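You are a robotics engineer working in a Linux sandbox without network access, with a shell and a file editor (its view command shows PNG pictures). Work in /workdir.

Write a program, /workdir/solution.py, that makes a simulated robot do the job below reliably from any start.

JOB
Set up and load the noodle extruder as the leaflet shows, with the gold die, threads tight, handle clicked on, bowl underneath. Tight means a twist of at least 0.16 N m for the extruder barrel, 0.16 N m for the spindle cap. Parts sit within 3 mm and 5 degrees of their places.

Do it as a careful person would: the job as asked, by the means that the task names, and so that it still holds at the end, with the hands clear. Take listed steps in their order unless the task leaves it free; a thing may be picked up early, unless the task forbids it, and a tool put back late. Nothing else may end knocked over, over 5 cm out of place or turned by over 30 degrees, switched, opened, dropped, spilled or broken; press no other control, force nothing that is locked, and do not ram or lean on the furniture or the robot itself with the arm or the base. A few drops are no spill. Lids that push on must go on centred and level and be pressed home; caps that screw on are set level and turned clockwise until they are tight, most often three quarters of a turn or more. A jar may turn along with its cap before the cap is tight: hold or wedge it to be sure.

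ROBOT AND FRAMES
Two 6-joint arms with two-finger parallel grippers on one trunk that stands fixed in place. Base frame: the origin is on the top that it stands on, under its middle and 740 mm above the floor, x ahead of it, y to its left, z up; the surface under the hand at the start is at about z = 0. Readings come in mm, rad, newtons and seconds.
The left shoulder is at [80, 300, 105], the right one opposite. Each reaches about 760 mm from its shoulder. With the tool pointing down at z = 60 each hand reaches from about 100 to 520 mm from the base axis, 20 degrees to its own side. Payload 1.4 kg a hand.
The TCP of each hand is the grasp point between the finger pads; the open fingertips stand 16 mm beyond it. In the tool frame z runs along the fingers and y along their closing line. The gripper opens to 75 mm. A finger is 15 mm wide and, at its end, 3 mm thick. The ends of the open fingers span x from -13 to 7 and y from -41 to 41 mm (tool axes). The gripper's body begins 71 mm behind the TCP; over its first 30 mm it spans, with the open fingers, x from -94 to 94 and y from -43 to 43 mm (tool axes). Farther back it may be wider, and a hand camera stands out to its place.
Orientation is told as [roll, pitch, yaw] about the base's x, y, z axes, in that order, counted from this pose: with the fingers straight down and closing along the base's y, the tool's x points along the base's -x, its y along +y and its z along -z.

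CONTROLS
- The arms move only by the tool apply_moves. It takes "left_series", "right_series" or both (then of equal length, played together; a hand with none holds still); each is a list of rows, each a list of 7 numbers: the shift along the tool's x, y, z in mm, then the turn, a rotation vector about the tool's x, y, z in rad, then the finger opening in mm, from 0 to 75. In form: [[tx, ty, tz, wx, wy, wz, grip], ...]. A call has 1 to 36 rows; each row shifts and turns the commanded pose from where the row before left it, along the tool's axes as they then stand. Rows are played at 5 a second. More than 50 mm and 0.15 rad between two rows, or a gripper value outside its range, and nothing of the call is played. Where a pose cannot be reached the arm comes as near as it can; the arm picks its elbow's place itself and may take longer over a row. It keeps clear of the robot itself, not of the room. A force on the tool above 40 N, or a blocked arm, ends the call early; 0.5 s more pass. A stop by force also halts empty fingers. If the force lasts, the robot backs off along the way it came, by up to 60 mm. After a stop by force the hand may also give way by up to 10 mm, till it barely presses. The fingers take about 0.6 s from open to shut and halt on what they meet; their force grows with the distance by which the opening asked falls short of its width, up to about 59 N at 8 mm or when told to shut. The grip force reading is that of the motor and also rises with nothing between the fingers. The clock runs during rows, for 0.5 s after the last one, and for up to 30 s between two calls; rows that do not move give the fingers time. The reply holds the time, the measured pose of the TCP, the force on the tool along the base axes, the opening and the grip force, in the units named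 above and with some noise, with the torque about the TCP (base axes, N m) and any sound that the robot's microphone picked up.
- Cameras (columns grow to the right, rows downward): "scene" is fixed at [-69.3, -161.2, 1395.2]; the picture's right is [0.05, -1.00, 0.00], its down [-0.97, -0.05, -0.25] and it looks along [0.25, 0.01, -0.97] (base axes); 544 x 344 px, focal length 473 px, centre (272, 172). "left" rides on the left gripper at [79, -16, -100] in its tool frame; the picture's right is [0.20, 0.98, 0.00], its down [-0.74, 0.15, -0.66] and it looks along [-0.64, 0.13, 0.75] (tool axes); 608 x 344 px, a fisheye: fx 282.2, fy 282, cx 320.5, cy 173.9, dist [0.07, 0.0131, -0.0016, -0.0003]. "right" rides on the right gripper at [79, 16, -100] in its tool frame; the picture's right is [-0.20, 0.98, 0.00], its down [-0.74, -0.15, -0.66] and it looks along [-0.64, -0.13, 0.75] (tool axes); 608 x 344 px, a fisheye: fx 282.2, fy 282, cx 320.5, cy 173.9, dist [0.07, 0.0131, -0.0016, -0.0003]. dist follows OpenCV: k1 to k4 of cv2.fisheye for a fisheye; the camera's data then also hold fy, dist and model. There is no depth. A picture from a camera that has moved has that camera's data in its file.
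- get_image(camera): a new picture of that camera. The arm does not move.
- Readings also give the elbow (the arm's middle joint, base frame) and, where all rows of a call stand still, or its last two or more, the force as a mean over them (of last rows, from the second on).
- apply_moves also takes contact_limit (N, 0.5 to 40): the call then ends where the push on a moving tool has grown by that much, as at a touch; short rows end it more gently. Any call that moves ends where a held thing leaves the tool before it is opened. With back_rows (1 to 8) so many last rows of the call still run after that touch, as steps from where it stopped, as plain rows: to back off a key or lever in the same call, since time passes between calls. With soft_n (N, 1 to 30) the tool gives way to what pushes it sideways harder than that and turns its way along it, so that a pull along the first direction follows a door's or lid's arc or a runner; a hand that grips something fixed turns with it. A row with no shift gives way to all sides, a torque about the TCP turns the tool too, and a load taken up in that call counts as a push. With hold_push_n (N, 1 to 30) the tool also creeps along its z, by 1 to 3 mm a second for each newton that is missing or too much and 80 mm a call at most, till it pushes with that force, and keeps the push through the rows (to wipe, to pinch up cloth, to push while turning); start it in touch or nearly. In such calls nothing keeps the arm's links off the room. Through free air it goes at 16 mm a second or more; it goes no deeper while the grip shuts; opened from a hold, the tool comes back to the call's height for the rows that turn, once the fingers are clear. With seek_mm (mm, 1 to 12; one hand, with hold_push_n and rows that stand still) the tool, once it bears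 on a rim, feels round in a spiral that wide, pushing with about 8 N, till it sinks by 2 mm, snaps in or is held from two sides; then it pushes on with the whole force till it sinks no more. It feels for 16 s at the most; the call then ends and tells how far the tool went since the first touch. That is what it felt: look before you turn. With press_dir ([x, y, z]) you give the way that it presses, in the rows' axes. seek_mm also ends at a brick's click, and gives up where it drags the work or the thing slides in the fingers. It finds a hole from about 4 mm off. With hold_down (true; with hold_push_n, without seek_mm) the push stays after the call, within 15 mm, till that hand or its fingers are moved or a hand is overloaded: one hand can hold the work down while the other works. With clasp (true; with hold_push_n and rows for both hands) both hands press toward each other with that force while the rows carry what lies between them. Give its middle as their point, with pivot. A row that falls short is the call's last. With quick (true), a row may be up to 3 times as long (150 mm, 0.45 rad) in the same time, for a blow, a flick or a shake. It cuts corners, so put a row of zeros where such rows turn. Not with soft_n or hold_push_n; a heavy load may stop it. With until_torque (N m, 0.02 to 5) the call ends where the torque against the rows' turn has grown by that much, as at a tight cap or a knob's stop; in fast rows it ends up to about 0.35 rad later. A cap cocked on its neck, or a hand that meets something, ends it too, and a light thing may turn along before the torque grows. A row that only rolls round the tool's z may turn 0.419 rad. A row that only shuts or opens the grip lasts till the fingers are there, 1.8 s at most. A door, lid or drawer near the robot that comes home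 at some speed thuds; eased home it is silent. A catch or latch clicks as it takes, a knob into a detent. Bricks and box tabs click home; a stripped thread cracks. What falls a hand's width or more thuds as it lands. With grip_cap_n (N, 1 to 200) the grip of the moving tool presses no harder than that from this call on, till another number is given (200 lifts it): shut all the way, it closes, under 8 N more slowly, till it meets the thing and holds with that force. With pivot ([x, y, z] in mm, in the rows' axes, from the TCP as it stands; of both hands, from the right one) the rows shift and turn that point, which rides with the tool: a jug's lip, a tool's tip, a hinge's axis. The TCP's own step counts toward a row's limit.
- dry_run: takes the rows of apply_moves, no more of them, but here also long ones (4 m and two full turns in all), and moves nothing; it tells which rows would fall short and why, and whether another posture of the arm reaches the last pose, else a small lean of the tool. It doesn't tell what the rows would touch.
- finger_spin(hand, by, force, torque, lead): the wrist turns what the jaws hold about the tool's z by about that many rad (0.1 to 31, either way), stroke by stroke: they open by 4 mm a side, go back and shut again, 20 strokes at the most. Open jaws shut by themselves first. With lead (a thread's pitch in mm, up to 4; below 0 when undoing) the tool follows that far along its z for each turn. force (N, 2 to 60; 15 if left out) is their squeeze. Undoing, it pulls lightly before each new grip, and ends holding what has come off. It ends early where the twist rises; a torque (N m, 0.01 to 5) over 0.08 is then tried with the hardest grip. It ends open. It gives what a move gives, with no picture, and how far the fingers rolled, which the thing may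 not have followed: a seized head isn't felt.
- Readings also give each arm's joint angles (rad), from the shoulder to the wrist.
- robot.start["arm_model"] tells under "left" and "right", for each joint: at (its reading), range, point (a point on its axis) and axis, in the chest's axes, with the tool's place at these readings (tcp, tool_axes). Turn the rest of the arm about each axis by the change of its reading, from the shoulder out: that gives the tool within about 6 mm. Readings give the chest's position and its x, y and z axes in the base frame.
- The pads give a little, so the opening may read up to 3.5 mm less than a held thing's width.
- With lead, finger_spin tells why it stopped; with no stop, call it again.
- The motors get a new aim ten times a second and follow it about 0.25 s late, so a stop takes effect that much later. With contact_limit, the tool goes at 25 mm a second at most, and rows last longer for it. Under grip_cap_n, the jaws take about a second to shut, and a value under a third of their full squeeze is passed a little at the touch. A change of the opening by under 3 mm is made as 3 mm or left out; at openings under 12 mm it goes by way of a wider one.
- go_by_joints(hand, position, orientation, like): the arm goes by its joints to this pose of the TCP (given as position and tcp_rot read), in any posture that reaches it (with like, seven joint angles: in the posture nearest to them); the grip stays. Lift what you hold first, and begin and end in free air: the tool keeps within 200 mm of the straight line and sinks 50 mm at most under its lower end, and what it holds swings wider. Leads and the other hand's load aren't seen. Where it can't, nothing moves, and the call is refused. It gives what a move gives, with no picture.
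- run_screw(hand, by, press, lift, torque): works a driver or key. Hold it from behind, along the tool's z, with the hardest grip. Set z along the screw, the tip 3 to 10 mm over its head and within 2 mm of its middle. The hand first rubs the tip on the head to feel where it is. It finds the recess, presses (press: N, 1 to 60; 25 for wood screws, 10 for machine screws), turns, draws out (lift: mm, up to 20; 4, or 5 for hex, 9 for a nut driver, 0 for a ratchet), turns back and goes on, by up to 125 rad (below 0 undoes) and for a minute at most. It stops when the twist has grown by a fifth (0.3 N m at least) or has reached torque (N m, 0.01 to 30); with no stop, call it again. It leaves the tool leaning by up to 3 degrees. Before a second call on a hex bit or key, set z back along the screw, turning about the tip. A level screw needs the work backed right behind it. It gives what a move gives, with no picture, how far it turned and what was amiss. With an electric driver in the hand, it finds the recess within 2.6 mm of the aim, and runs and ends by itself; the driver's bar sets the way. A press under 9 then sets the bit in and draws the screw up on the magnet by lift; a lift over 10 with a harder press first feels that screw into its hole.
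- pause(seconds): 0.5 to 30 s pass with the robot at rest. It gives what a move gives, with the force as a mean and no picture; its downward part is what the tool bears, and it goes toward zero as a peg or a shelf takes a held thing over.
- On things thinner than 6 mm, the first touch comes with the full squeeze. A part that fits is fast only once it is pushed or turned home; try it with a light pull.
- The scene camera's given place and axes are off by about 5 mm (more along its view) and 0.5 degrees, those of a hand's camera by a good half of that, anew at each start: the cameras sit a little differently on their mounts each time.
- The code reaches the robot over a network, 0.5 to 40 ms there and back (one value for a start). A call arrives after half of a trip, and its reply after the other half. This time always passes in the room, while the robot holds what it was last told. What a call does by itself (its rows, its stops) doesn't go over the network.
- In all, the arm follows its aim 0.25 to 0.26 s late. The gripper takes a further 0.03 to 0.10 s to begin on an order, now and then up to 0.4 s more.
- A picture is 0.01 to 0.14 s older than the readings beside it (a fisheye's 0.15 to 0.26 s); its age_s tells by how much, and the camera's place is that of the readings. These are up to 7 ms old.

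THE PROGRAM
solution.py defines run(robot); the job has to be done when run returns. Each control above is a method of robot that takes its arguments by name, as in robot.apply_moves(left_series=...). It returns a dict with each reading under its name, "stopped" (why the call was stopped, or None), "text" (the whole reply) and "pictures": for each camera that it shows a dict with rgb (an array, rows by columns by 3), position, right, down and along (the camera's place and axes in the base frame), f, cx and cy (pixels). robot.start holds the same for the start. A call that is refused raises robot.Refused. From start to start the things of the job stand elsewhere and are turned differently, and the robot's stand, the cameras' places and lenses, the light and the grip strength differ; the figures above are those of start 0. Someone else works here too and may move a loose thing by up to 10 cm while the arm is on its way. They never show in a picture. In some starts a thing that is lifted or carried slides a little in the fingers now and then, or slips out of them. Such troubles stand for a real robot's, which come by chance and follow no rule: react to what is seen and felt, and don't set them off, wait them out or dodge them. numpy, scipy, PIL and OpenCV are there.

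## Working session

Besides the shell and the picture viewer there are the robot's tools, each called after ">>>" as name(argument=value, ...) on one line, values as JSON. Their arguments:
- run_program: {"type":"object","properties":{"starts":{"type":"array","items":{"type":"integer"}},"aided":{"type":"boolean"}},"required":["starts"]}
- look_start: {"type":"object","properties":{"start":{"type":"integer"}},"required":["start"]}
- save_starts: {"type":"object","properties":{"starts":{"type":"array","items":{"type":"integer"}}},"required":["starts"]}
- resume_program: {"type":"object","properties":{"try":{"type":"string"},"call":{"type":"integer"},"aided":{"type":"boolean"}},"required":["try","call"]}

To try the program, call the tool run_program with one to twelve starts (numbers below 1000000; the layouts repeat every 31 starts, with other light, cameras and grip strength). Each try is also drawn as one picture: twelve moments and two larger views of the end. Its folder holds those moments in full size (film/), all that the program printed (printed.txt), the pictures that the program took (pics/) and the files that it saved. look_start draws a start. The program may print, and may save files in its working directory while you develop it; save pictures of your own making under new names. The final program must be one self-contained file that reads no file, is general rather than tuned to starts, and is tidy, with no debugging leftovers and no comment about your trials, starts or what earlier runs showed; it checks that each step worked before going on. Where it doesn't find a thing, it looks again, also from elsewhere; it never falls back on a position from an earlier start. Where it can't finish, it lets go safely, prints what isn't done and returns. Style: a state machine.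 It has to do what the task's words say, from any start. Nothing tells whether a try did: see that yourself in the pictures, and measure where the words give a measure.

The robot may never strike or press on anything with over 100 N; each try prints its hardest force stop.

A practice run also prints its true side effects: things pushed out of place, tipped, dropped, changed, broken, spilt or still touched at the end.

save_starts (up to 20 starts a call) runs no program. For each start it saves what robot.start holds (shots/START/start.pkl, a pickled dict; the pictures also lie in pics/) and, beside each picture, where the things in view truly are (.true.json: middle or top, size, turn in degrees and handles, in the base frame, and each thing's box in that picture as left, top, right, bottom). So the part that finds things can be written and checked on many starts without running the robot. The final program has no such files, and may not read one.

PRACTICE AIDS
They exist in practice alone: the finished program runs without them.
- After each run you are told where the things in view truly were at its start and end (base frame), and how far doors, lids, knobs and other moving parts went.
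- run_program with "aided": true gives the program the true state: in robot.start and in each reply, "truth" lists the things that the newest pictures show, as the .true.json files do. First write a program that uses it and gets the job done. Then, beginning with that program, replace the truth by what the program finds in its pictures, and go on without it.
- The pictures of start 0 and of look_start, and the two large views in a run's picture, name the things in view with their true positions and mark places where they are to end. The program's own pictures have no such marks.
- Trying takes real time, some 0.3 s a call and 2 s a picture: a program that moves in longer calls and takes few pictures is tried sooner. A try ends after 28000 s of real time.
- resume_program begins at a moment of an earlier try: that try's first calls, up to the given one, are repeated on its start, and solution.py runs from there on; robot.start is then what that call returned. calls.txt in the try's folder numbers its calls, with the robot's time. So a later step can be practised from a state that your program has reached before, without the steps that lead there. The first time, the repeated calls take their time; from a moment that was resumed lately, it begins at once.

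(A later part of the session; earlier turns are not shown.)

```bash
cd /workdir; cat src/50_parts.py src/55_vision.py
```

```text
# --------------------------------------------------------------------- parts

@dataclass(eq=False)
class Part:
    """A thing's shapes in its own frame (z up when assembled), and where it is believed to be.

    A part that is mounted on another becomes one of its shapes.
    """
    name: str
    shapes: list
    colours: tuple
    centre: float         # height of the middle of its bulk
    radius: float         # of its bulk
    rests: tuple          # tilts (degrees) at which it may lie about
    falls: tuple = ()     # further tilts at which it may end up
    mass: float = 0.0     # kg
    round: bool = True
    soft: bool = False
    marks: list = field(default_factory=list)  # colours, height and radius of further patches to spot it by
    pose: np.ndarray = None

    @property
    def middle(self):
        return apply(self.pose, self.centre * Z)

    @property
    def corners(self):
        return apply(self.pose, np.vstack([shape.corners for shape in self.shapes]))

    def at(self, pose):
        return replace(self, pose=pose)

    def distance(self, points):
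        local = apply(inverse(self.pose), points)
        return np.min([shape.distance(local) for shape in self.shapes], 0)

    def overlaps(self, other):
        return (other.distance(self.middle) < 0.6 * self.radius or other.distance(self.corners).min() < -12
                or other.round and norm(self.middle - other.middle) < 0.8 * (self.radius + other.radius))

    def hides(self, eye, points):
        back = inverse(self.pose)
        eye, points = apply(back, eye), apply(back, points)
        return np.any([shape.hides(eye, points) for shape in self.shapes], 0)

    def edges(self, eye, step):
        """Points and directions along the edges that can be seen from the eye."""
        own_eye = apply(inverse(self.pose), eye)
        points, along = map(np.vstack, zip(*(shape.edges(own_eye, step) for shape in self.shapes)))
        seen = ~np.any([shape.hides(own_eye, points) for shape in self.shapes], 0)
        return apply(self.pose, points[seen]), along[seen] @ self.pose[:3, :3].T


def make_parts():
    die = [(0, 0), (21.2, 0), (21.8, 0.8), (21.8, 21.8), (20.8, 21.8), (20.8, 1.6), (0, 1.6)]
    stand = [Box([-80, -65, 0], [80, 55, 7.3], drawn=False), Box([-90, -75, 7.3], [90, 64.5, 15]),
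             Lathe([(5.4, 15), (5.4, 76)], at=(70, 0, 0)), Lathe([(5.4, 15), (5.4, 76)], at=(-70, 0, 0)),
             Box([-80, -34, 76], [80, 34, 81.3]),
             Lathe([(26.3, 81.3), (26.3, 93), (22.9, 93), (22.9, 81.3), (17.8, 81.3)], (1, 2, 4))]
    barrel = [Lathe([(27.6, 15), (27.6, 0), (30, 0), (30, 15), (22.6, 15)], (1, 2, 3)),
              Lathe([(25, 15), (25, 78), (22.6, 78), (22.6, 15)], (1, 2))]
    cap = [Lathe([(0, 24.5), (25.9, 24.5), (25.9, 0), (28.7, 0), (28.7, 29.6), (0, 29.6)], (2, 3, 4)),
           Lathe([(10, 29.6), (10, 39.5), (0, 39.5)], (1,)),
           Lathe([(5.3, 39.5), (5.3, 81.5), (3.7, 81.5), (3.7, 91.8), (0, 91.8)], (3,))]
    dough = [Lathe([(0, 0), (16, 0), (19, 3.5), (19, 58.5), (16, 62), (0, 62)], (1, 4))]
    piston = [Lathe([(0, 0), (21, 0), (22, 1), (22, 9.3), (0, 9.3)], (2, 3)),
              Lathe([(7.6, 9.3), (7.6, 23.6), (0, 23.6)], (1,))]
    handle = [Lathe([(0, 0.3), (11.7, 0.3), (11.7, 21.4), (0, 21.4)], (1, 2)),
              Bar([8, -6.8, 4.8], [54.6, 6.8, 19.4], 4), Bar([-54.6, -6.8, 4.8], [-8, 6.8, 19.4], 4)]
    bowl = [Lathe([(0, 0), (26.4, 0), (30.1, 5), (35.1, 10), (41.5, 16), (45, 22), (46.5, 28.5), (48.7, 35),
                   (49.5, 37.3), (47.1, 36.8), (37, 17), (0, 6)], (1, 8, 9))]
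    metal, gold = ("steel", "white"), ("gold", "pale gold")
    return {part.name: part for part in (
        Part("stand", stand, ("brown",), 10, 60, (0,), round=False),
        Part("bowl", bowl, ("white",), 24, 36, (0, 13), (), 0.12),
        Part("handle", handle, ("red",), 12, 11, (0,), (90, 180), 0.03, round=False),
        Part("gold die", [Lathe(die, (2, 3, 5))], gold, 11, 17, (0, 15), (90, 180), 0.05),
        Part("slotted die", [Lathe(die, (2, 3))], metal, 11, 17, (0, 15)),
        Part("barrel", barrel, metal, 39, 25, (95,), (0, 180), 0.15),
        Part("dough", dough, ("dough",), 31, 19, (0, 90), (), 0.08, soft=True),
        Part("piston", piston, ("white",), 7, 16, (0, 15), (90, 135), 0.02),
        Part("cap", cap, metal, 14, 22, (75, 92, 108), (0,), 0.15, marks=[(gold, 35, 9)]))}


def fixture(name, shapes, pose=np.eye(4)):
    """A thing that is only in the way."""
    return Part(name, shapes, (), 0, 0, (), pose=pose)
# ---------------------------------------------------- finding and measuring

# Mean and spread of the tints, taken against that of the table in the same camera.
COLOURS = {"table": ((-0.01, 0, -0.1), (0.03, 0.03, 0.4)), "mat": ((-0.12, 0.32, -0.35), (0.08, 0.1, 0.4)),
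           "wood": ((0.21, -0.22, -0.05), (0.04, 0.05, 0.25)), "shaded wood": ((0.3, -0.38, -0.5), (0.06, 0.09, 0.3)),
           "brown": ((0.37, -0.16, -0.55), (0.08, 0.07, 0.35)), "gold": ((0.42, -0.8, -0.95), (0.12, 0.25, 0.4)),
           "pale gold": ((0.29, -0.53, -0.55), (0.05, 0.07, 0.35)),
           "dough": ((0.16, -0.13, -0.15), (0.03, 0.04, 0.25)), "white": ((0.09, 0.04, 0.05), (0.025, 0.03, 0.2)),
           "steel": ((0.1, 0.01, -0.5), (0.04, 0.06, 0.5)), "red": ((0.8, -0.08, -0.7), (0.2, 0.12, 0.4))}
WORKSPACE = np.array([[0, -620], [530, 720]])
BOARD = 8.0
TRUNK = fixture("trunk", [Lathe([(0, 0), (65, 0), (65, 10), (20, 10), (20, 300)])] + [
    shape for y in (-300, 300) for shape in (Box([20, y - 105, 0], [105, y + 105, 10]),
                                             Lathe([(0, 0), (50, 0), (50, 150), (0, 150)], at=(60, y, 0)))])


def learn_table_tint(model, views):
    ground = np.mgrid[150:450:10, 0:600:10, 0:1].reshape(3, -1).T * [1, model.side, 1]
    tints = np.vstack([v.sample(v.tint, ground[v.shows(ground)]) for v in views if v.model is model])
    model.table_tint = np.median(tints[(tints[:, 0] < -0.01) & (np.abs(tints[:, 1] + 0.05) < 0.15)], 0)


def colour_share(view, points, colours):
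    """How likely the picture has one of the colours at each point."""
    tint = view.sample(view.tint, points) - view.model.table_tint
    odds = {name: (1 + norm((tint - mean) / spread) ** 2 / 6) ** -4.5 / np.prod(spread) ** 0.7
            for name, (mean, spread) in COLOURS.items()}
    return sum(odds[name] for name in colours) / sum(odds.values())


def visible_edges(view, part, blockers, spacing):
    """Edge points of the part that the view shows, their pixels and their normals in the picture."""
    points, along = part.edges(view.eye, spacing * norm(part.middle - view.eye) / view.focal[0])
    seen = np.flatnonzero(view.shows(points, blockers))
    seen = seen[np.unique(view.project(points[seen]) // (0.6 * spacing) @ [1, 1000], return_index=True)[1]]
    points, pixels = points[seen], view.project(points[seen])
    return points, pixels, unit(view.project(points + 0.1 * along[seen]) - pixels) @ [[0, 1], [-1, 0]]


def nearest_edges(view, pixels, normals, reach):
    """How far along each normal the likeliest edge lies, and how clear it is (0 to 1)."""
    steps = np.arange(-int(2 * reach) - 3, int(2 * reach) + 4) / 2
    beside = np.array([-1.5, 0, 1.5])[:, None] * (normals @ [[0, 1], [-1, 0]])[:, None, None]
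    grid = pixels[:, None, None] + steps[:, None, None] * normals[:, None, None] + beside
    colour = cv2.remap(view.lab, grid.astype(np.float32).reshape(len(pixels), -1, 2), None, cv2.INTER_CUBIC,
                       borderMode=cv2.BORDER_REPLICATE).reshape(len(pixels), len(steps), 3, 3)
    slope = norm((colour[:, 2:] - colour[:, :-2]).mean(2))
    crossing = norm(colour[:, 2:-2, 0] - colour[:, 2:-2, 2]) / 3
    before, here, after, steps = slope[:, :-2], slope[:, 1:-1], slope[:, 2:], steps[2:-2]
    clear = np.maximum(here - crossing, 0) * ((here >= before) & (here > after))
    best = np.arange(len(pixels)), (clear / (clear + 4) * np.exp(-0.5 * (steps / (0.6 * reach)) ** 2)).argmax(1)
    fraction = 0.25 * (before - after)[best] / np.minimum((before - 2 * here + after)[best], -1e-6)
    return steps[best[1]] + np.clip(fraction, -0.25, 0.25), clear[best] ** 2 / (clear[best] ** 2 + 6)


def misfit(pose, prior, point):
    """The shift of the point and the turn that lead from the prior to the pose."""
    change = pose @ inverse(prior)
    return np.r_[apply(change, point) - point, rotvec(change)]


def fit_edges(parts, spreads, views, slacks, reaches, blockers=()):
    """Moves the parts, and the views within their slack, till their edges match the pictures.

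    A spread is (mm, degrees), for all axes or each; a slack is in mm. Returns for each part the share
    of its edge points that found an edge, and the number of these points.
    """
    starts = [part.pose for part in parts] + [view.tool for view in views]
    pivots = [part.middle for part in parts] + [view.eye for view in views]
    spreads = list(spreads) + [(slack + 1e-3, slack / 4 + 1e-3) for slack in slacks]
    prior = np.ravel([(mm * np.ones(3), degrees * DEG * np.ones(3)) for mm, degrees in spreads]) ** -2.0
    poses = list(starts)
    for reach in reaches:
        normal = np.diag(prior)
        gradient = -prior * np.concatenate([misfit(*each) for each in zip(poses, starts, pivots)])
        centres = [apply(pose @ inverse(start), pivot) for pose, start, pivot in zip(poses, starts, pivots)]
        hits, counts = np.zeros(len(parts)), np.zeros(len(parts))
        for (i, part), (j, view) in itertools.product(enumerate(parts), enumerate(views, len(parts))):
            others = [other for other in parts if other is not part] + list(blockers)
            points, pixels, normals = visible_edges(view, part, others, 3 if reach < 4 else 4)
            if len(points) < 4:
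                continue
            offset, clear = nearest_edges(view, pixels, normals, reach)
            rate = np.stack([((view.project(points + 0.1 * axis) - pixels) * normals).sum(1) * 10
                             for axis in np.eye(3)], 1)
            slope = np.c_[rate, np.cross(points - centres[i], rate), -rate, -np.cross(points - centres[j], rate)]
            weight = clear / (1 + (offset / (0.3 * reach)) ** 2) / max(1, reach / 2) ** 2
            index = np.r_[6 * i:6 * i + 6, 6 * j:6 * j + 6]
            normal[np.ix_(index, index)] += slope.T @ (slope * weight[:, None])
            gradient[index] += slope.T @ (weight * offset)
            hits[i] += (clear * np.exp(-(offset / 1.1) ** 2)).sum()
            counts[i] += len(points)
        steps = np.linalg.solve(normal, gradient).reshape(-1, 6)
        poses = [shift(step[:3]) @ about(centre, spin(step[3:])) @ pose
                 for step, centre, pose in zip(steps, centres, poses)]
        for part, pose in zip(parts, poses):
            part.pose = pose
        for view, pose in zip(views, poses[len(parts):]):
            view.place(pose)
    return hits / (counts + 10), counts


def best_fit(options, spreads, views, slacks, blockers):
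    """Fits each list of parts; returns supports and parts of the one whose last part fits best, and moves the views."""
    tries = []
    for parts in options:
        own = [copy(view) for view in views]
        tries.append((fit_edges(parts, spreads, own, slacks, (10, 8, 6, 5, 4, 3, 2, 2), blockers)[0], parts, own))
    supports, parts, moved = max(tries, key=lambda each: each[0][-1])
    for view, other in zip(views, moved):
        view.place(other.tool)
    return supports, parts


def best_views(views, point, count, blockers=()):
    """The nearest views that show the surroundings of the point."""
    around = point + np.vstack([np.eye(3), -np.eye(3)]) * 15
    worth = np.array([view.shows(around, blockers).mean() / norm(point - view.eye) for view in views])
    return [views[i] for i in np.argsort(-worth)[:count] if worth[i] > max(0.3 * worth.max(), 5e-4)]


def resting_poses(part, tilts, headings=18):
    """Ways for the part to lie on a level top at z = 0, with its middle over the origin."""
    poses = []
    for tilt in tilts:
        lying = turn(Y, tilt * DEG) @ shift(-part.centre * Z)
        lying = shift(-part.at(lying).corners[:, 2].min() * Z) @ lying
        count = headings + 6 if not part.round else 1 if tilt % 180 == 0 else 6 if tilt < 30 else headings
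        poses.extend(turn(Z, np.arange(count) * 2 * np.pi / count) @ lying)
    return np.array(poses)


def ground_grid(region, step):
    x, y = (np.arange(low, high, step) for low, high in region.T)
    return np.stack(np.meshgrid(x, y, [0.0], indexing="ij"), -1)[:, :, 0]


def colour_votes(views, masks, points, colours):
    """For each point, the weight of the views that show one of the colours there, and that of all."""
    share, seen = np.zeros((2,) + points.shape[:-1])
    for view, mask in zip(views, masks):
        weight = view.sample(mask, points) * (300 / norm(points - view.eye)) ** 2
        share[weight > 0] += weight[weight > 0] * colour_share(view, points[weight > 0], colours)
        seen += weight
    return share, seen


def coloured_spots(part, views, masks, region, blockers):
    """Free places where the views agree on a patch of the colour and size of one on the part."""
    ground, spots = ground_grid(region, 7), []
    free = np.all([other.distance(ground + 18 * Z) > 10 for other in blockers], 0)
    for colours, centre, radius in [(part.colours, part.centre, part.radius)] + part.marks:
        heights = apply(resting_poses(part, part.rests), centre * Z[None])[:, 0, 2]
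        contrast = np.zeros(ground.shape[:2])
        for height in {round(h / 12) * 12 for h in heights}:
            share, seen = colour_votes(views, masks, ground + (height + BOARD / 2) * Z, colours)
            inner, outer = (ndimage.gaussian_filter(share, s * radius / 7)
                            / (ndimage.gaussian_filter(seen, s * radius / 7) + 0.3) for s in (0.5, 1.6))
            contrast = np.maximum(contrast, free * (inner - 0.8 * outer))
        peaks = (contrast == ndimage.maximum_filter(contrast, 5)) & (contrast > max(0.04, 0.15 * contrast.max()))
        spots.extend(ground[peaks][np.argsort(-contrast[peaks])[:5]])
    return spots


def line_up(part, pose, views, stride, blur):
    """Shifts the pose to where its edges line up best with the pictures; returns a score too."""
    span = np.arange(-4, 5) * stride
    offsets = np.array(list(itertools.product(span, span, (-BOARD / 2, BOARD / 2) if blur < 3 else (0,))))
    score, total = np.zeros(len(offsets)), 5
    for view in views:
        points, _, normals = visible_edges(view, part.at(pose), (), 7)
        score += (view.sample(view.grain(blur), points + offsets[:, None]) @ (normals @ [1, -1j]) ** 2).real
        total += len(points)
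    return score.max() / total, shift(offsets[score.argmax()]) @ pose


def rough_poses(part, spot, views, breadth):
    """The likeliest ways for the part to rest near the spot, with their scores."""
    extent = min(120, max(norm(shape.corners - part.centre * Z).max() for shape in part.shapes))
    coarse = []
    for tilt in part.rests:
        tried = [line_up(part, pose, views, extent / 8, 3 if extent < 45 else 5)
                 for pose in shift(spot + BOARD / 2 * Z) @ resting_poses(part, [tilt], 9 + 9 * breadth)]
        coarse += sorted(tried, key=first)[-breadth * max(2, 6 // len(part.rests)):]
    return [max((line_up(part, about(part.at(pose).middle, turn(Z, angle * DEG)) @ pose, views, 1 + extent / 40, 2)
                 for angle in (-7, -3.5, 0, 3.5, 7)), key=first) for _, pose in coarse]


def colour_match(part, views):
    inside = apply(part.pose, part.centre * Z + part.radius * 0.6 * np.vstack([np.eye(3), -np.eye(3)]) * [1, 1, 0.3])
    shares = np.concatenate([colour_share(view, inside[view.shows(inside)], part.colours) for view in views])
    return shares.sum() / (len(shares) + 1)


def search(part, views, masks, region, blockers, breadth):
    """Fitted guesses at the part's pose within the region, as (merit, part), the best first."""
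    guesses, found = [], []
    for spot in coloured_spots(part, views, masks, region, blockers):
        near = best_views(views, spot + 25 * Z, 3 + breadth, blockers)
        guesses += [(score * (0.25 + colour_match(part.at(pose), near)), part.at(pose))
                    for score, pose in rough_poses(part, spot, near, breadth)
                    if near and not any(map(part.at(pose).overlaps, blockers))]
    for _, guess in sorted(guesses, key=first, reverse=True)[:8 * breadth]:
        near = [copy(view) for view in best_views(views, guess.middle, 6, blockers)]
        if near:
            support = fit_edges([guess], [(8, 12)], near, [1.0] * len(near), (8, 6, 5, 4, 3, 2.5, 2, 2), blockers)[0][0]
            found.append((support * min(1, 0.4 + 1.5 * colour_match(guess, near)), guess))
    return sorted(found, key=first, reverse=True)


def identify(parts, views, region, blockers):
    """Finds the parts in the views, no two at one place; returns those that were not found.

    A second pass is broader and less strict, and also allows for parts that have toppled.
    """
    missing, blockers = list(parts), [*blockers, TRUNK]
    for least, breadth in ((0.52, 1), (0.4, 3)):
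        masks = [view.past(blockers) for view in views if missing]
        guesses = [(merit, part, guess) for part in missing for merit, guess in search(
            replace(part, rests=part.rests + (breadth > 1) * part.falls), views, masks, region, blockers, breadth)]
        for merit, part, guess in sorted(guesses, key=first, reverse=True):
            if part in missing and merit > least and not any(map(guess.overlaps, blockers)):
                part.pose = guess.pose
                missing.remove(part)
                blockers.append(part)
    return missing


def find_leaflet(points, random):
    """The slab under the slanted sheet of feature points behind the parts, if there is one."""
    points = points[((points > [300, -600, 40]) & (points < [750, 600, 400])).all(1)]
    if len(points) < 30:
        return []
    a, b, c = points[random.integers(len(points), size=(3, 200))]
    normals = unit(np.cross(b - a, c - a))
    inliers = (np.abs(((points[:, None] - a) * normals).sum(-1)) < 3) & (norm(normals) > 0.5)
    sheet = points[inliers[:, inliers.sum(0).argmax()]]
    normal = np.linalg.svd(sheet - sheet.mean(0), full_matrices=False)[2][2]
    normal = normal * -np.sign(normal[0])
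    pose = shift(sheet.mean(0))
    pose[:3, :3] = np.c_[unit(np.cross(Z, normal)), unit(np.cross(normal, np.cross(Z, normal))), normal]
    low, high = np.percentile(apply(inverse(pose), sheet), (0.5, 99.5), axis=0)
    return [fixture("leaflet", [Box([low[0] - 30, low[1] - 100, -60], [high[0] + 30, high[1] + 30, 2])], pose)]


def bare_spots(views, height):
    """Points of the table (at z = 0) with nothing but table or mat around them."""
    ground = ground_grid(np.array([[70, -390], [500, 660]]), 10)
    share, seen = colour_votes(views, [view.free for view in views], ground + height * Z, ("table", "mat"))
    bare = ndimage.gaussian_filter(share, 1) > 0.5 * ndimage.gaussian_filter(seen, 1) + 0.1
    return ground[ndimage.distance_transform_edt(np.pad(bare, 1))[1:-1, 1:-1] > 5.5]
```

```bash
cd /workdir; cat dev/go.sh dev/tail.py dev/log.sh dev/sf.py dev/rv.py dev/ed.py build.py
```

```text
#!/bin/bash
# go.sh [jobfile|-] [until-expression]
cd /workdir; python3 build.py
R=None; [ -n "$1" ] && [ "$1" != - ] && R="'/workdir/runs/$1.pkl'"
cat > solution.py <<F
import sys;sys.path.insert(0,'/workdir/dev')
from tail import drive,State
def run(robot): drive(robot,$R,lambda job,state:${2:-job.setbacks>2})
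F
"""Development wrapper: logs, keeps views and job states."""
import re,sys,os,time,pickle,glob,traceback,io
os.environ['OMP_NUM_THREADS']=os.environ['OPENBLAS_NUM_THREADS']='1'
sys.path.insert(0,'/workdir/dev')
import lib
from lib import *
cv2.setNumThreads(1);np.set_printoptions(precision=2,suppress=True,linewidth=200)
NAMES={'stand':'noodle extruder stand','gold die':'round hole die','slotted die':'slotted die','barrel':'extruder barrel','dough':'buckwheat dough roll','piston':'extruder piston','cap':'spindle cap','handle':'spindle handle','bowl':'blue noodle bowl'}
SPY=None
def the_spy(): return SPY
class Spy:
    def __init__(s,r): s.r=r;s.start=r.start;s.Refused=r.Refused;s.n=0;s.truth={};s.t=0;s.fmax=0;s.lines=set()
    def __reduce__(s): return the_spy,()
    def call(s,name,k):
        s.n+=1
        try: r=getattr(s.r,name)(**k)
        except s.Refused as e: log('  REFUSED',name,e);raise
        for l in r['text'].split('\n'):
            key=re.sub(r'[-\d.]+','',l)
            if key not in s.lines and len(s.lines)<150: s.lines.add(key);not l.startswith(('left_','right_','chest','time','taken')) and 'joints allow' not in l and log('  TEXT',l[:300])
        s.t=r.get('time',s.t)
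        for t in r.get('truth') or []:
            old=s.truth.get(t['name'])
            if old and t['centre'][2]>0 and t['name'] not in s.own and norm(np.array(old['centre'])-t['centre'])>3: log('  TRUTH moved',t['name'],old['centre'],'->',t['centre'],old.get('yaw'),t.get('yaw'))
            s.truth[t['name']]=t
        s.grip=(r.get('left_grip_force'),r.get('right_grip_force'))
        if r.get('stopped'): log('  STOP',r['stopped'],r['left_torque'],r['right_torque'])
        if 'heard' in r['text']: log('  heard',r['text'].partition('heard')[2].partition('\n')[0])
        return r
    own=()
    def get_image(s,**k): return s.call('get_image',k)
    def apply_moves(s,**k): return s.call('apply_moves',k)
    def dry_run(s,**k):
        r=s.r.dry_run(**k);s.n+=1;"in reach" in r["text"] or log("  DRY",r["text"][:110]);return r
    def go_by_joints(s,**k): return s.call('go_by_joints',k)
def log(*a): print(f'[{SPY.n}]',*a,flush=True)
def slim(v):
    v=copy(v)
    for k in('lab','tint','free'): v.__dict__.pop(k,0)
    v.grains={};return v
def true_offset(name):
    a,b=SPY.truth.get(NAMES[name]),SPY.truth.get(NAMES['stand'])
    if not(a and b): return ''
    S=shift(b['centre'])@turn(Z,b['yaw']*DEG)@shift([0,5,-46.5]);return f"true c {apply(inverse(S),a['centre']).round(1)} tilt {a['tilt']}"
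MID={'gold die':11,'barrel':39,'dough':31,'piston':12,'cap':46,'handle':11,'bowl':18.5}
def wrap(obj,name,after):
    f=getattr(obj,name)
    def g(*a,**k):
        r=f(*a,**k);after(r,*a,**k);return r
    setattr(obj,name,g)
COUNT=[0];FITS=[]
def keep(parts,views,blockers):
    COUNT[0]+=1;pickle.dump(([replace(p,shapes=list(p.shapes)) for p in parts],[slim(v) for v in views],blockers),open(f'fits/{COUNT[0]}.pkl','wb'));return COUNT[0]
def best_fit_logged(options,spreads,views,slacks,blockers,f=lib.best_fit):
    before=[p.pose for p in options[0]];r=f(options,spreads,views,slacks,blockers)
    log(f'  fit#{keep(r[1],views,blockers)} n{len(options)}',*(f'{p.name} {s:.2f} d{misfit(p.pose,b,p.middle)[:3].round(1)} r{norm(misfit(p.pose,b,p.middle)[3:])/DEG:.1f}' for s,p,b in zip(*r,before)));return r
def on_close(r,job,stand,part,views,blockers):
    o=inverse(r)@part.pose
    log(f'  CLOSE#{keep([stand.at(r),part],views,blockers)} {part.name} c {apply(o,MID[part.name]*Z).round(1)} tilt {tilt_of(o)/DEG:.1f}',true_offset(part.name),'eyes',*[apply(inverse(r),v.eye).round().astype(int) for v in views])
def on_lower(r,job,tool,depth,*a):
    log(f'  lower {r:.1f}/{depth:.1f} off',misfit(job.arm.tool,tool,tool[:3,3])[:2].round(1),'F',job.arm.force)
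def install():
    lib.best_fit=best_fit_logged;wrap(Job,'fit_closely',on_close);wrap(Job,'lower',on_lower)
    wrap(Job,'rub',lambda r,job,over:log('  RUB',(over[:3,3]-job.arm.tool[:3,3]).round(1)))
    wrap(Arm,'open',lambda r,a,o=OPEN:abs(a.width-o)>3 and log('  OPEN',o,a.width))
    wrap(Arm,'shut',lambda r,a,f,o=0:log('  shut',a.name,a.width,SPY.grip))
    wrap(Arm,'settle',lambda r,a,pose,tolerance=1.2,point=(0,0,0),step=10:tolerance<1.3 and log('  settled',misfit(a.tool,pose,apply(pose,point))[:3].round(1)))
    wrap(lib,'identify',lambda r,parts,*a:log('  identify',{p.name:None if p.pose is None else p.middle.round().tolist() for p in parts}))
    wrap(Planner,'pick',lambda r,p,step,whim:log('  plan',r[0].name,'lean',round(tilt_of(r[1]@DOWN)/DEG),'relay',r[2]))
    wrap(Cell,'viewpoint',lambda r,*a,**k:np.isinf(r[0]) and log('  no viewpoint',a[1].name))
    wrap(Job,'twist',lambda r,job,tools:log('  twist',r,'/',len(tools),'T',job.arm.torque,'F',job.arm.force))
    fo=Arm.follow
    def follow(s,poses,push=(0,0,0),still=1,**k):
        fo(s,poses,push,still,**k)
        if sys._getframe(1).f_code.co_name=='tighten': print(s.torque[2],end=' ')
        if push[2]<-3.5: log('   push',push[2],'F',s.force,'off',(s.tool[:3,3]-poses[-1][:3,3]).round(1))
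    Arm.follow=follow
def upgrade(job,robot):
    for k,v in dict(way=0,picked=0).items(): job.__dict__.setdefault(k,v)
    for a in job.cell.arms:
        a.__dict__.setdefault('grip',10)
        if not hasattr(a,'drift'):
            a.drift,a.friction,a.heading=np.zeros(6),np.array([.3,.3,.3,.4,.4,.4])*DEG,np.zeros(6)
            a.probe=[v for v in pickle.load(open(os.path.dirname(RESUME[0])+'/../survey_views.pkl','rb')) if v.model.side==a.side][0];a.probe.model=a.model
RESUME=[None]
def drive(robot,resume=None,until=None,prepare=None):
    global SPY
    sys.stdout=open('out.txt','w');SPY=Spy(robot);install();os.makedirs('fits',exist_ok=True);os.makedirs('jobs',exist_ok=True)
    if resume:
        RESUME[0]=resume
        job,state,SPY.n,SPY.truth=pickle.load(open(resume,'rb'));fresh={s.name:s for s in make_steps()};job.steps=[fresh[s.name] for s in job.steps];[job.cell.parts[k].__dict__.update({a:b for a,b in p.__dict__.items() if a!='pose'}) for k,p in make_parts().items() if k!='stand'];upgrade(job,robot)
    else: job,state=Job(SPY),State.SURVEY
    if prepare: state=prepare(job,state) or state
    t0=time.time();import cProfile;pr=cProfile.Profile();pr.enable()
    try:
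        while state is not State.END:
            name=job.steps[0].name if job.steps else ''
            SPY.own=(NAMES.get(name),)
            log(f'== {state.name} {name} t={SPY.t:.0f} real={time.time()-t0:.0f} cpu={time.process_time():.0f}')
            if job.surveyed:
                if job.views: pickle.dump([slim(v) for v in job.views],open('survey_views.pkl','wb'));job.views=[]
                [setattr(a,'probe',slim(a.probe)) for a in job.cell.arms];pickle.dump((job,state,SPY.n,SPY.truth),open(f'jobs/{SPY.n}.pkl','wb'))
            if until and until(job,state): break
            state=job.advance(state)
    except Exception: traceback.print_exc(file=sys.stdout)
    pr.disable();pr.dump_stats('prof')
    log('END',[s.name for s in job.steps],f't={SPY.t:.0f} real={time.time()-t0:.0f}')

def surveyed_job(robot):
    """the pickled job after the survey of an earlier run on this start"""
    for f in sorted(glob.glob('/workdir/runs/0[4-9]*/jobs/11[5-9].pkl'),reverse=True):
        d=f.split('/jobs')[0]
        a=cv2.imread(d+'/pics/000_left.png')
        if a is not None and np.abs(a[...,::-1].astype(float)-robot.start['pictures']['left']['rgb']).mean()<2: return f
def restart(job):
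    for a in job.cell.arms:
        a.read(SPY.start);a.take_over();a.travel([PARK*a.mirror])
#!/bin/bash
# log.sh RUN : compact log
grep -vE "battery|exhaust|fit#|settled|push|twist|CLOSE|shut|lower|plan|identify|heard|STOP stopped in row [0-9]* \((left|right) hand\): the torque" /workdir/runs/$1/out.txt | sed -E 's/^(-?[0-9.]+ )+//' | cut -c1-130 | awk '/==/{printf "%s%s:%s ", $1,substr($3,1,3),substr($4,1,3);next}{print "\n" $0}' | grep -v '^$'
"""show fits: sf.py rundir n[,m] ..."""
import sys,os;sys.path.insert(0,'/workdir/dev')
from off import *
def get(d,n): return pickle.load(open(glob.glob(f'/workdir/runs/{d}/fits/{n}.pkl')[0],'rb'))
def draw(v,parts,blockers=(),z=1.3,crop=False):
    im=cv2.resize(v.rgb[...,::-1],None,fx=z,fy=z,interpolation=cv2.INTER_CUBIC)
    for p,c in zip(parts,[(255,0,255),(0,0,255),(255,0,0)]):
        U=visible_edges(v,p,[b for b in blockers if b.name!=p.name],5)[1]
        for u in (U+.5)*z-.5: cv2.circle(im,(int(u[0]*8),int(u[1]*8)),8,c,-1,cv2.LINE_AA,3)
    return im[::-1,::-1]
if __name__=='__main__':
    rows=[];Z_=float(os.environ.get('Z',1));C=3 if Z_<=1 else 2
    for a in sys.argv[2:]:
        P,V,B=get(sys.argv[1],a)
        r=[draw(v,P,list(B)+P,Z_) for v in V]
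        rows+=r
    while len(rows)%C: rows.append(rows[0]*0)
    cv2.imwrite('/workdir/view/a.png',np.vstack([np.hstack(rows[i:i+C]) for i in range(0,len(rows),C)]))
"""rebuild views from a run's pics"""
import sys;sys.path.insert(0,'/workdir/dev')
from tail import *
def jobs_of(d): return sorted(glob.glob(f'/workdir/runs/{d}/jobs/*.pkl'),key=lambda f:int(f.split('/')[-1][:-4]))
def views_of(d,lo,hi,models,opening=75):
    V=[];prev={}
    for f in sorted(glob.glob(f'/workdir/runs/{d}/pics/*_*t.json'),key=lambda f:int(f.split('/')[-1].split('_')[0])):
        n,h=f.split('/')[-1][:-5].split('_');n=int(n)
        if not lo<=n<=hi: continue
        j=json.load(open(f));j['rgb']=cv2.imread(f[:-4]+'png')[...,::-1];C=shift(j['position']);C[:3,:3]=np.c_[j['right'],j['down'],j['along']]
        q=backward(SIDES[h],C@inverse(camera_mount(SIDES[h])));w=np.sign(q-prev.get(h,q));prev[h]=q
        V.append(View(j,models[h],q,w,opening));V[-1].n=n
    return V
import json
def survey_of(d):
    f=f'/tmp/sv_{d}.pkl'
    if not os.path.exists(f):
        M={h:Model(s) for h,s in SIDES.items()};V=views_of(d,0,114,M);P,n=calibrate(V,list(M.values()))
        for m in M.values(): learn_table_tint(m,V)
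        pickle.dump(([slim(v) for v in V],find_leaflet(P[n>2],np.random.default_rng(0))),open(f,'wb'))
    return pickle.load(open(f,'rb'))
def sub(f,a,b):
    f='/workdir/src/'+f;t=open(f).read();assert t.count(a)==1,(f,a,t.count(a));open(f,'w').write(t.replace(a,b))

def between(f,a,b,new):
    f='/workdir/src/'+f;t=open(f).read();assert t.count(a)==1,(a,t.count(a));i=t.index(a);j=t.index(b,i+1) if b else len(t);open(f,'w').write(t[:i]+new+t[j:])
import glob,sys
parts=[open(f).read().strip('\n') for f in sorted(glob.glob('/workdir/src/[0-9]*.py'))]
text='\n\n\n'.join(parts)+'\n'
open('/workdir/dev/lib.py','w').write(text)
if len(sys.argv)>1: open('/workdir/solution.py','w').write(text)
```

```bash
cd /workdir; sed -n '/== PICK dough/,$p' runs/048_start81/out.txt | cut -c1-220 | head -60
```

```text
[446] == PICK dough t=1005 real=1242 cpu=114
[447]   plan right lean 60 relay False
[452]   fit#39 n2 dough 0.72 d[ 0.3 -0.2 -1. ] r0.2
[455]   fit#40 n2 dough 0.79 d[ 0.7 -0.3  0.4] r0.4
[462]   settled [ 0.7 -0.7  0.3]
[464]   TEXT stopped in row 1 (right hand): the held thing left the tool; the commanded pose is now the measured one
[464]   STOP stopped in row 1 (right hand): the held thing left the tool; the commanded pose is now the measured one [0.03, -0.05, -0.02] [0.01, 0.03, 0.0]
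PICK: stopped in row 1 (right hand): the held thing left the tool; the commanded pose is now the measured one
[465] == RECOVER dough t=1037 real=1264 cpu=114
[469] == PICK dough t=1042 real=1269 cpu=115
[470]   plan right lean 60 relay False
[474]   fit#41 n2 dough 0.73 d[28.6  3.4 -3.9] r1.9
PICK: the dough lies differently
[474] == RECOVER dough t=1046 real=1273 cpu=115
[476] == PICK dough t=1048 real=1274 cpu=115
[477]   plan right lean 60 relay False
[481]   fit#42 n2 dough 0.71 d[-3.7 -1.5  0. ] r0.4
[484]   fit#43 n2 dough 0.52 d[-3.7 -0.2  1.2] r1.5
[486]   settled [ 0.2 -0.7 -0.5]
[488]   shut right 31.8 (0.1, 0.2)
PICK: the fingers did not close on the dough
[488] == RECOVER dough t=1061 real=1285 cpu=116
[492] == PICK dough t=1067 real=1289 cpu=116
[493]   plan right lean 60 relay False
[497]   fit#44 n2 dough 0.72 d[ 4.3  1.2 -0.4] r1.2
[500]   fit#45 n2 dough 0.53 d[-4.2 -1.7 -0.3] r1.2
[502]   settled [-0.1  0.2 -1.6]
[504]   shut right 31.8 (0.2, 0.4)
PICK: the fingers did not close on the dough
[504] == RECOVER dough t=1080 real=1300 cpu=116
[508] == PICK dough t=1086 real=1304 cpu=116
[509]   plan right lean 60 relay False
[513]   fit#46 n2 dough 0.69 d[4.7 1.  0.7] r1.3
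[516]   fit#47 n2 dough 0.46 d[-4.8 -0.7  2. ] r1.0
[517]   settled [-0.4 -0.2  1.1]
[519]   shut right 31.8 (0.0, 0.2)
PICK: the fingers did not close on the dough
[519] == RECOVER dough t=1099 real=1315 cpu=117
[523] == PICK dough t=1104 real=1319 cpu=117
[524]   plan right lean 60 relay False
[528]   fit#48 n2 dough 0.70 d[ 5.8 -0.5 -1.6] r1.3
[531]   fit#49 n2 dough 0.54 d[-5.1 -1.   1.2] r1.5
[533]   settled [ 0.5 -0.9  1. ]
[535]   shut right 31.8 (0.0, 0.2)
PICK: the fingers did not close on the dough
[535] == RECOVER dough t=1118 real=1330 cpu=117
[539] == PICK dough t=1123 real=1334 cpu=117
[539] END ['dough', 'piston', 'cap', 'handle', 'bowl'] t=1123 real=1334
```

```bash
cd /workdir; sed -n '/== PICK cap/,$p' runs/048_start84/out.txt | cut -c1-220 | head -60; echo ------; cut -c1-220 runs/048_start80/out.txt | head -70
```

```text
[573] == PICK cap t=1226 real=1669 cpu=176
[574]   plan left lean 85 relay False
[579]   fit#94 n2 cap 0.51 d[ 3.6 -1.6 -1.9] r0.2
[582]   fit#95 n2 cap 0.56 d[0.2 0.1 1.2] r0.4
[583]   settled [-0.2 -0.2 -0.6]
[585]   shut left 57.4 (26.9, 0.0)
[586]   TEXT stopped in row 9 (left hand): the held thing left the tool; the commanded pose is now the measured one
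[586]   STOP stopped in row 9 (left hand): the held thing left the tool; the commanded pose is now the measured one [0.0, -0.03, -0.06] [0.06, -0.05, -0.01]
PICK: stopped in row 9 (left hand): the held thing left the tool; the commanded pose is now the measured one
[587] == RECOVER cap t=1252 real=1693 cpu=177
[589] == FIND cap t=1254 real=1694 cpu=177
[604]   identify {'cap': None}
[715]   identify {'cap': None}
FIND: the cap was not found
[715] == RECOVER cap t=1584 real=2011 cpu=244
[717] == FIND cap t=1616 real=2028 cpu=244
[730]   identify {'cap': None}
[843]   identify {'cap': None}
FIND: the cap was not found
[843] == RECOVER cap t=1938 real=2325 cpu=299
[845] == FIND cap t=1969 real=2347 cpu=299
[858]   identify {'cap': None}
[969]   identify {'cap': None}
FIND: the cap was not found
[969] == RECOVER cap t=2294 real=2661 cpu=362
[971] == FIND cap t=2325 real=2680 cpu=362
[985]   identify {'cap': None}
[1098]   identify {'cap': None}
FIND: the cap was not found
[1098] == RECOVER cap t=2652 real=3033 cpu=432
[1100] == FIND cap t=2683 real=3055 cpu=432
[1114]   identify {'cap': None}
[1223]   identify {'cap': None}
FIND: the cap was not found
[1223] == RECOVER cap t=3009 real=3382 cpu=499
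[1225] == FIND cap t=3040 real=3405 cpu=499
[1225] END ['cap', 'handle', 'bowl'] t=3040 real=3405
------
[0] == SURVEY gold die t=0 real=0 cpu=0
[114]   identify {'stand': [273.0, 13.0, 5.0]}
[114]   identify {'bowl': [234.0, -405.0, 31.0], 'handle': [242.0, -309.0, 16.0], 'gold die': [325.0, 377.0, 7.0], 'slotted die': [241.0, 440.0, 10.0], 'barrel': [363.0, 223.0, 20.0], 'dough': [297.0, -216.0, 36.0], 'pis
[117]   fit#1 n2 stand 0.73 d[2.7 0.8 0.4] r0.4
[117] == PICK gold die t=292 real=468 cpu=63
[118]   plan left lean 35 relay False
[122]   fit#2 n2 gold die 0.60 d[-1.9 -0.8  4. ] r1.4
[125]   fit#3 n2 gold die 0.12 d[ 7.6 -0.  -0.8] r1.8
PICK: the gold die is not where it was
[125] == RECOVER gold die t=304 real=479 cpu=63
[127] == FIND gold die t=306 real=481 cpu=64
[142]   identify {'gold die': [376.0, 311.0, 3.0]}
[142] == PICK gold die t=344 real=526 cpu=73
PICK: no grasp takes the gold die to its place
[142] == RECOVER gold die t=344 real=527 cpu=74
[144] == PICK gold die t=351 real=533 cpu=74
PICK: no grasp takes the gold die to its place
[144] == RECOVER gold die t=351 real=534 cpu=75
[146] == PICK gold die t=354 real=536 cpu=75
PICK: no grasp takes the gold die to its place
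[146] == RECOVER gold die t=354 real=537 cpu=76
[148] == PICK gold die t=356 real=538 cpu=76
PICK: no grasp takes the gold die to its place
[148] == RECOVER gold die t=356 real=539 cpu=76
[150] == PICK gold die t=358 real=541 cpu=76
PICK: no grasp takes the gold die to its place
[150] == RECOVER gold die t=358 real=542 cpu=77
[152] == PICK gold die t=361 real=544 cpu=77
[152] END ['gold die', 'barrel', 'dough', 'piston', 'cap', 'handle', 'bowl'] t=361 real=544
```

```bash
cd /workdir; ls runs/048_start81 runs/048_start81/film; grep -nE "^ *(45[5-9]|46[0-9]|47[0-4])\b" runs/048_start81/calls.txt | cut -c1-400; cat runs/048_start81/printed.txt | tail -5; Z=1.3 python3 dev/sf.py 048_start81 39 40 41 42 43 44
```

```text
runs/048_start81:
calls.txt
film
film.png
fits
jobs
out.txt
pics
printed.txt
prof
solution.py

runs/048_start81/film:
00_0s.png
01_36s.png
02_81s.png
03_116s.png
04_175s.png
05_234s.png
06_356s.png
07_449s.png
08_646s.png
09_809s.png
10_1057s.png
11_1123s.png
455:455 1024.3 s get_image
456:456 1026.0 s apply_moves
457:457 1026.9 s apply_moves
458:458 1027.8 s apply_moves
459:459 1028.8 s apply_moves
460:460 1029.7 s apply_moves
461:461 1030.6 s apply_moves
462:462 1031.5 s apply_moves
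463:463 1035.3 s apply_moves
464:464 1036.1 s apply_moves
465:465 1036.8 s go_by_joints
466:466 1037.5 s go_by_joints
467:467 1038.2 s go_by_joints
468:468 1039.6 s apply_moves
469:469 1042.1 s apply_moves
470:470 1042.3 s dry_run
471:471 1043.6 s apply_moves
472:472 1045.1 s apply_moves
473:473 1046.0 s apply_moves
474:474 1046.0 s get_image
```

View /workdir/view/a.png

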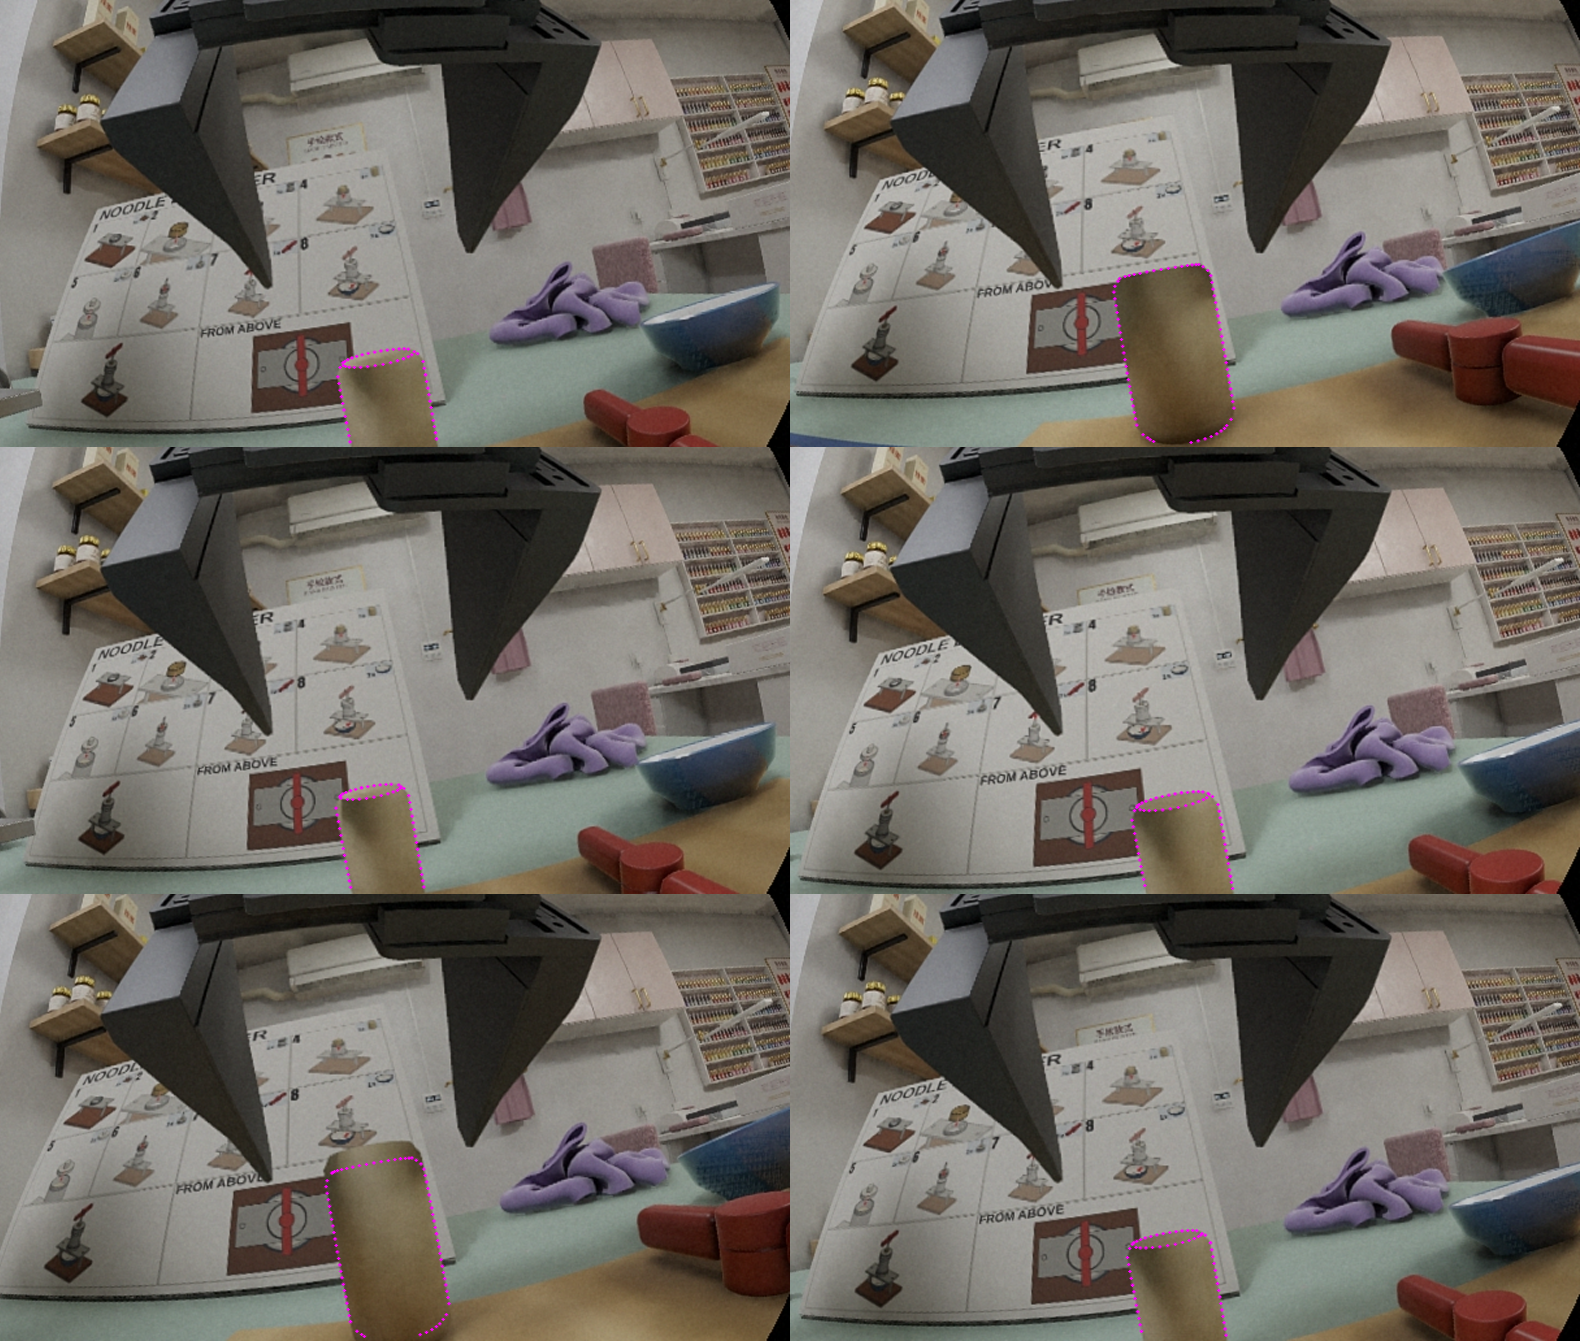

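```bash
cd /workdir; for d in runs/04[4-8]_*; do awk -v d=$d '/== PICK dough/{f=1} /== CARRY|== SET_DOWN|== RECOVER/{f=0} f&&/plan|shut|STOP/{printf "%s %s\n", d, $0}' $d/out.txt | cut -c1-120 | paste - - | sed 's/runs\///g' ; done | cut -c1-170; cat src/10_geometry.py | head -90
```

```text
046_start70 [381]   plan right lean 45 relay False	046_start70 [392]   shut right 32.9 (0.1, 3.5)
046_start72 [329]   plan left lean 60 relay False	046_start72 [343]   shut left 32.6 (2.6, 0.0)
046_start73 [329]   plan right lean 75 relay False	046_start73 [340]   shut right 32.8 (0.1, 2.9)
046_start73 [392]   plan right lean 45 relay False	046_start73 [403]   shut right 32.5 (0.0, 3.1)
046_start74 [334]   plan right lean 45 relay False	046_start74 [346]   shut right 32.8 (0.1, 3.6)
046_start75 [330]   plan right lean 45 relay False	046_start75 [343]   shut right 32.2 (0.1, 4.4)
046_start76 [355]   plan right lean 45 relay False	046_start76 [368]   STOP stopped in row 2 (right hand): the held thing left the tool; the commanded pose is now the
046_start76 [373]   plan right lean 45 relay False	046_start76 [384]   shut right 32.4 (0.0, 3.0)
046_start77 [371]   plan right lean 45 relay False	046_start77 [383]   shut right 34.6 (0.0, 1.7)
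048_start71 [321]   plan right lean 45 relay False	048_start71 [333]   shut right 32.7 (0.0, 4.0)
048_start78 [351]   plan right lean 60 relay False	048_start78 [371]   shut right 32.5 (0.0, 3.4)
048_start79 [363]   plan right lean 60 relay False	048_start79 [376]   shut right 32.8 (0.1, 3.4)
048_start81 [447]   plan right lean 60 relay False	048_start81 [464]   STOP stopped in row 1 (right hand): the held thing left the tool; the commanded pose is now the
048_start81 [470]   plan right lean 60 relay False	048_start81 [477]   plan right lean 60 relay False
048_start81 [488]   shut right 31.8 (0.1, 0.2)	048_start81 [493]   plan right lean 60 relay False
048_start81 [504]   shut right 31.8 (0.2, 0.4)	048_start81 [509]   plan right lean 60 relay False
048_start81 [519]   shut right 31.8 (0.0, 0.2)	048_start81 [524]   plan right lean 60 relay False
048_start81 [535]   shut right 31.8 (0.0, 0.2)	
048_start82 [338]   plan right lean 45 relay False	048_start82 [353]   shut right 32.8 (0.1, 3.3)
048_start83 [322]   plan right lean 45 relay False	048_start83 [334]   shut right 32.8 (0.0, 2.9)
048_start84 [443]   plan right lean 45 relay False	048_start84 [456]   shut right 32.8 (0.1, 3.2)
# ------------------------------------------------------------------ geometry

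def norm(v):
    return np.sqrt((v * v).sum(-1))


def unit(v):
    return v / (norm(v)[..., None] + 1e-12)


def skew(v):
    s = np.zeros(v.shape + (3,))
    s[..., 2, 1], s[..., 0, 2], s[..., 1, 0] = v[..., 0], v[..., 1], v[..., 2]
    return s - np.swapaxes(s, -1, -2)


def shift(v):
    v = np.asarray(v, float)
    pose = np.zeros(v.shape[:-1] + (4, 4)) + np.eye(4)
    pose[..., :3, 3] = v
    return pose


def turn(axis, angle):
    """The rotation about a unit axis through the origin."""
    angle, k = np.asarray(angle, float)[..., None, None], skew(axis)
    matrix = np.sin(angle) * k + (1 - np.cos(angle)) * (k @ k)
    pose = np.zeros(matrix.shape[:-2] + (4, 4)) + np.eye(4)
    pose[..., :3, :3] += matrix
    return pose


def spin(vector):
    return turn(unit(vector), norm(vector))


def rotvec(pose):
    return Rotation.from_matrix(pose[..., :3, :3]).as_rotvec()


def inverse(pose):
    return np.linalg.inv(pose)


def apply(pose, points):
    return np.asarray(points, float) @ np.swapaxes(pose[..., :3, :3], -1, -2) + (
        pose[..., None, :3, 3] if pose.ndim > 2 else pose[:3, 3])


def about(point, pose):
    """The same rotation, about an axis through the point."""
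    return shift(point) @ pose @ shift(-np.asarray(point))


def between(a, b):
    """The shortest rotation that takes direction a to direction b."""
    axis = np.cross(a, b)
    return turn(unit(axis) if norm(axis) > 1e-9 else X, np.arctan2(norm(axis), a @ b))


def line(a, b, step):
    """Poses along the straight way from a to b, without a."""
    twist, way = rotvec(inverse(a) @ b), b[:3, 3] - a[:3, 3]
    count = int(np.ceil(max(norm(way), 300 * norm(twist), 1e-3) / step))
    t = np.arange(1, count + 1)[:, None] / count
    return shift(t * way) @ a @ spin(t * twist)


def tilt_of(pose):
    return np.arccos(np.clip(pose[..., 2, 2], -1, 1))


def heading_of(vector):
    return np.arctan2(vector[..., 1], vector[..., 0])


def segment_distance(points, a, b):
    way = b - a
    t = np.clip(((points - a) * way).sum(-1) / (way * way).sum(-1), 0, 1)
    return norm(points - a - t[..., None] * way)awk: fatal: cannot open file `runs/047_start0/out.txt' for reading: No such file or directory
```

```bash
cd /workdir; ls dev; grep -l -i dough dev/*.py; ls runs | head -80 | tr '\n' ' '
```

```text
W0.pkl
__pycache__
cal.py
cal2.py
choose.py
dims.py
e1.py
e2.py
e3.py
ed.py
ex.py
exp_bowl.py
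f1.py
f2.py
f3.py
fiterr.py
go.sh
kin.py
lib.py
log.sh
m1.pkl
m2.py
m3.py
meas.py
mont.py
mot.py
off.py
p1.py
pl.py
rv.py
sf.py
sfm.py
sfm0.pkl
sfm0b.pkl
show.py
sid.py
sid2.py
survey.py
survey2.py
t1.py
t10.py
t11.py
t12.py
t13.py
t14.py
t15.py
t16.py
t17.py
t18.py
t19.py
t2.py
t20.py
t21.py
t22.py
t23.py
t24.py
t25.py
t26.py
t27.py
t28.py
t29.py
t3.py
t30.py
t31.py
t32.py
t33.py
t34.py
t35.py
t36.py
t37.py
t38.py
t39.py
t4.py
t40.py
t41.py
t42.py
t43.py
t44.py
t45.py
t46.py
t5.py
t50.py
t51.py
t52.py
t53.py
t54.py
t55.py
t56.py
t6.py
t7.py
t8.py
t9.py
tail.py
vis.py
x0.pkl
dev/lib.py
dev/m3.py
dev/off.py
dev/t11.py
dev/t19.py
dev/t5.py
dev/tail.py
002_start1 004_start0 005_start0 006_start0 007_start0 008_start0 009_start0 010_start0 011_start0 012_start0 013_start0 014_start0 015_start0 016_start0 017_start0 018_start0 019_start0 020_start0 021_start0 022_start0 023_start0 024_start0 025_start0 026_start0 027_start31 027_start32 027_start33 027_start34 027_start35 027_start36 028_start37 028_start38 028_start39 028_start40 028_start41 028_start42 029_start33 029_start38 029_start42 029_start43 029_start44 029_start45 030_start33 030_start38 031_start33 032_start33 033_start33 034_start33 035_start46 035_start53 035_start57 035_start61 037_start53 038_start53 039_start53 040_start62 040_start63 040_start64 040_start65 040_start66 040_start67 040_start68 040_start69 041_start63 042_start66 043_start62 043_start66 043_start67 043_start69 044_start62 044_start63 044_start65 044_start69 045_start62 045_start63 045_start64 045_start65 045_start66 045_start67 045_start68 
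```

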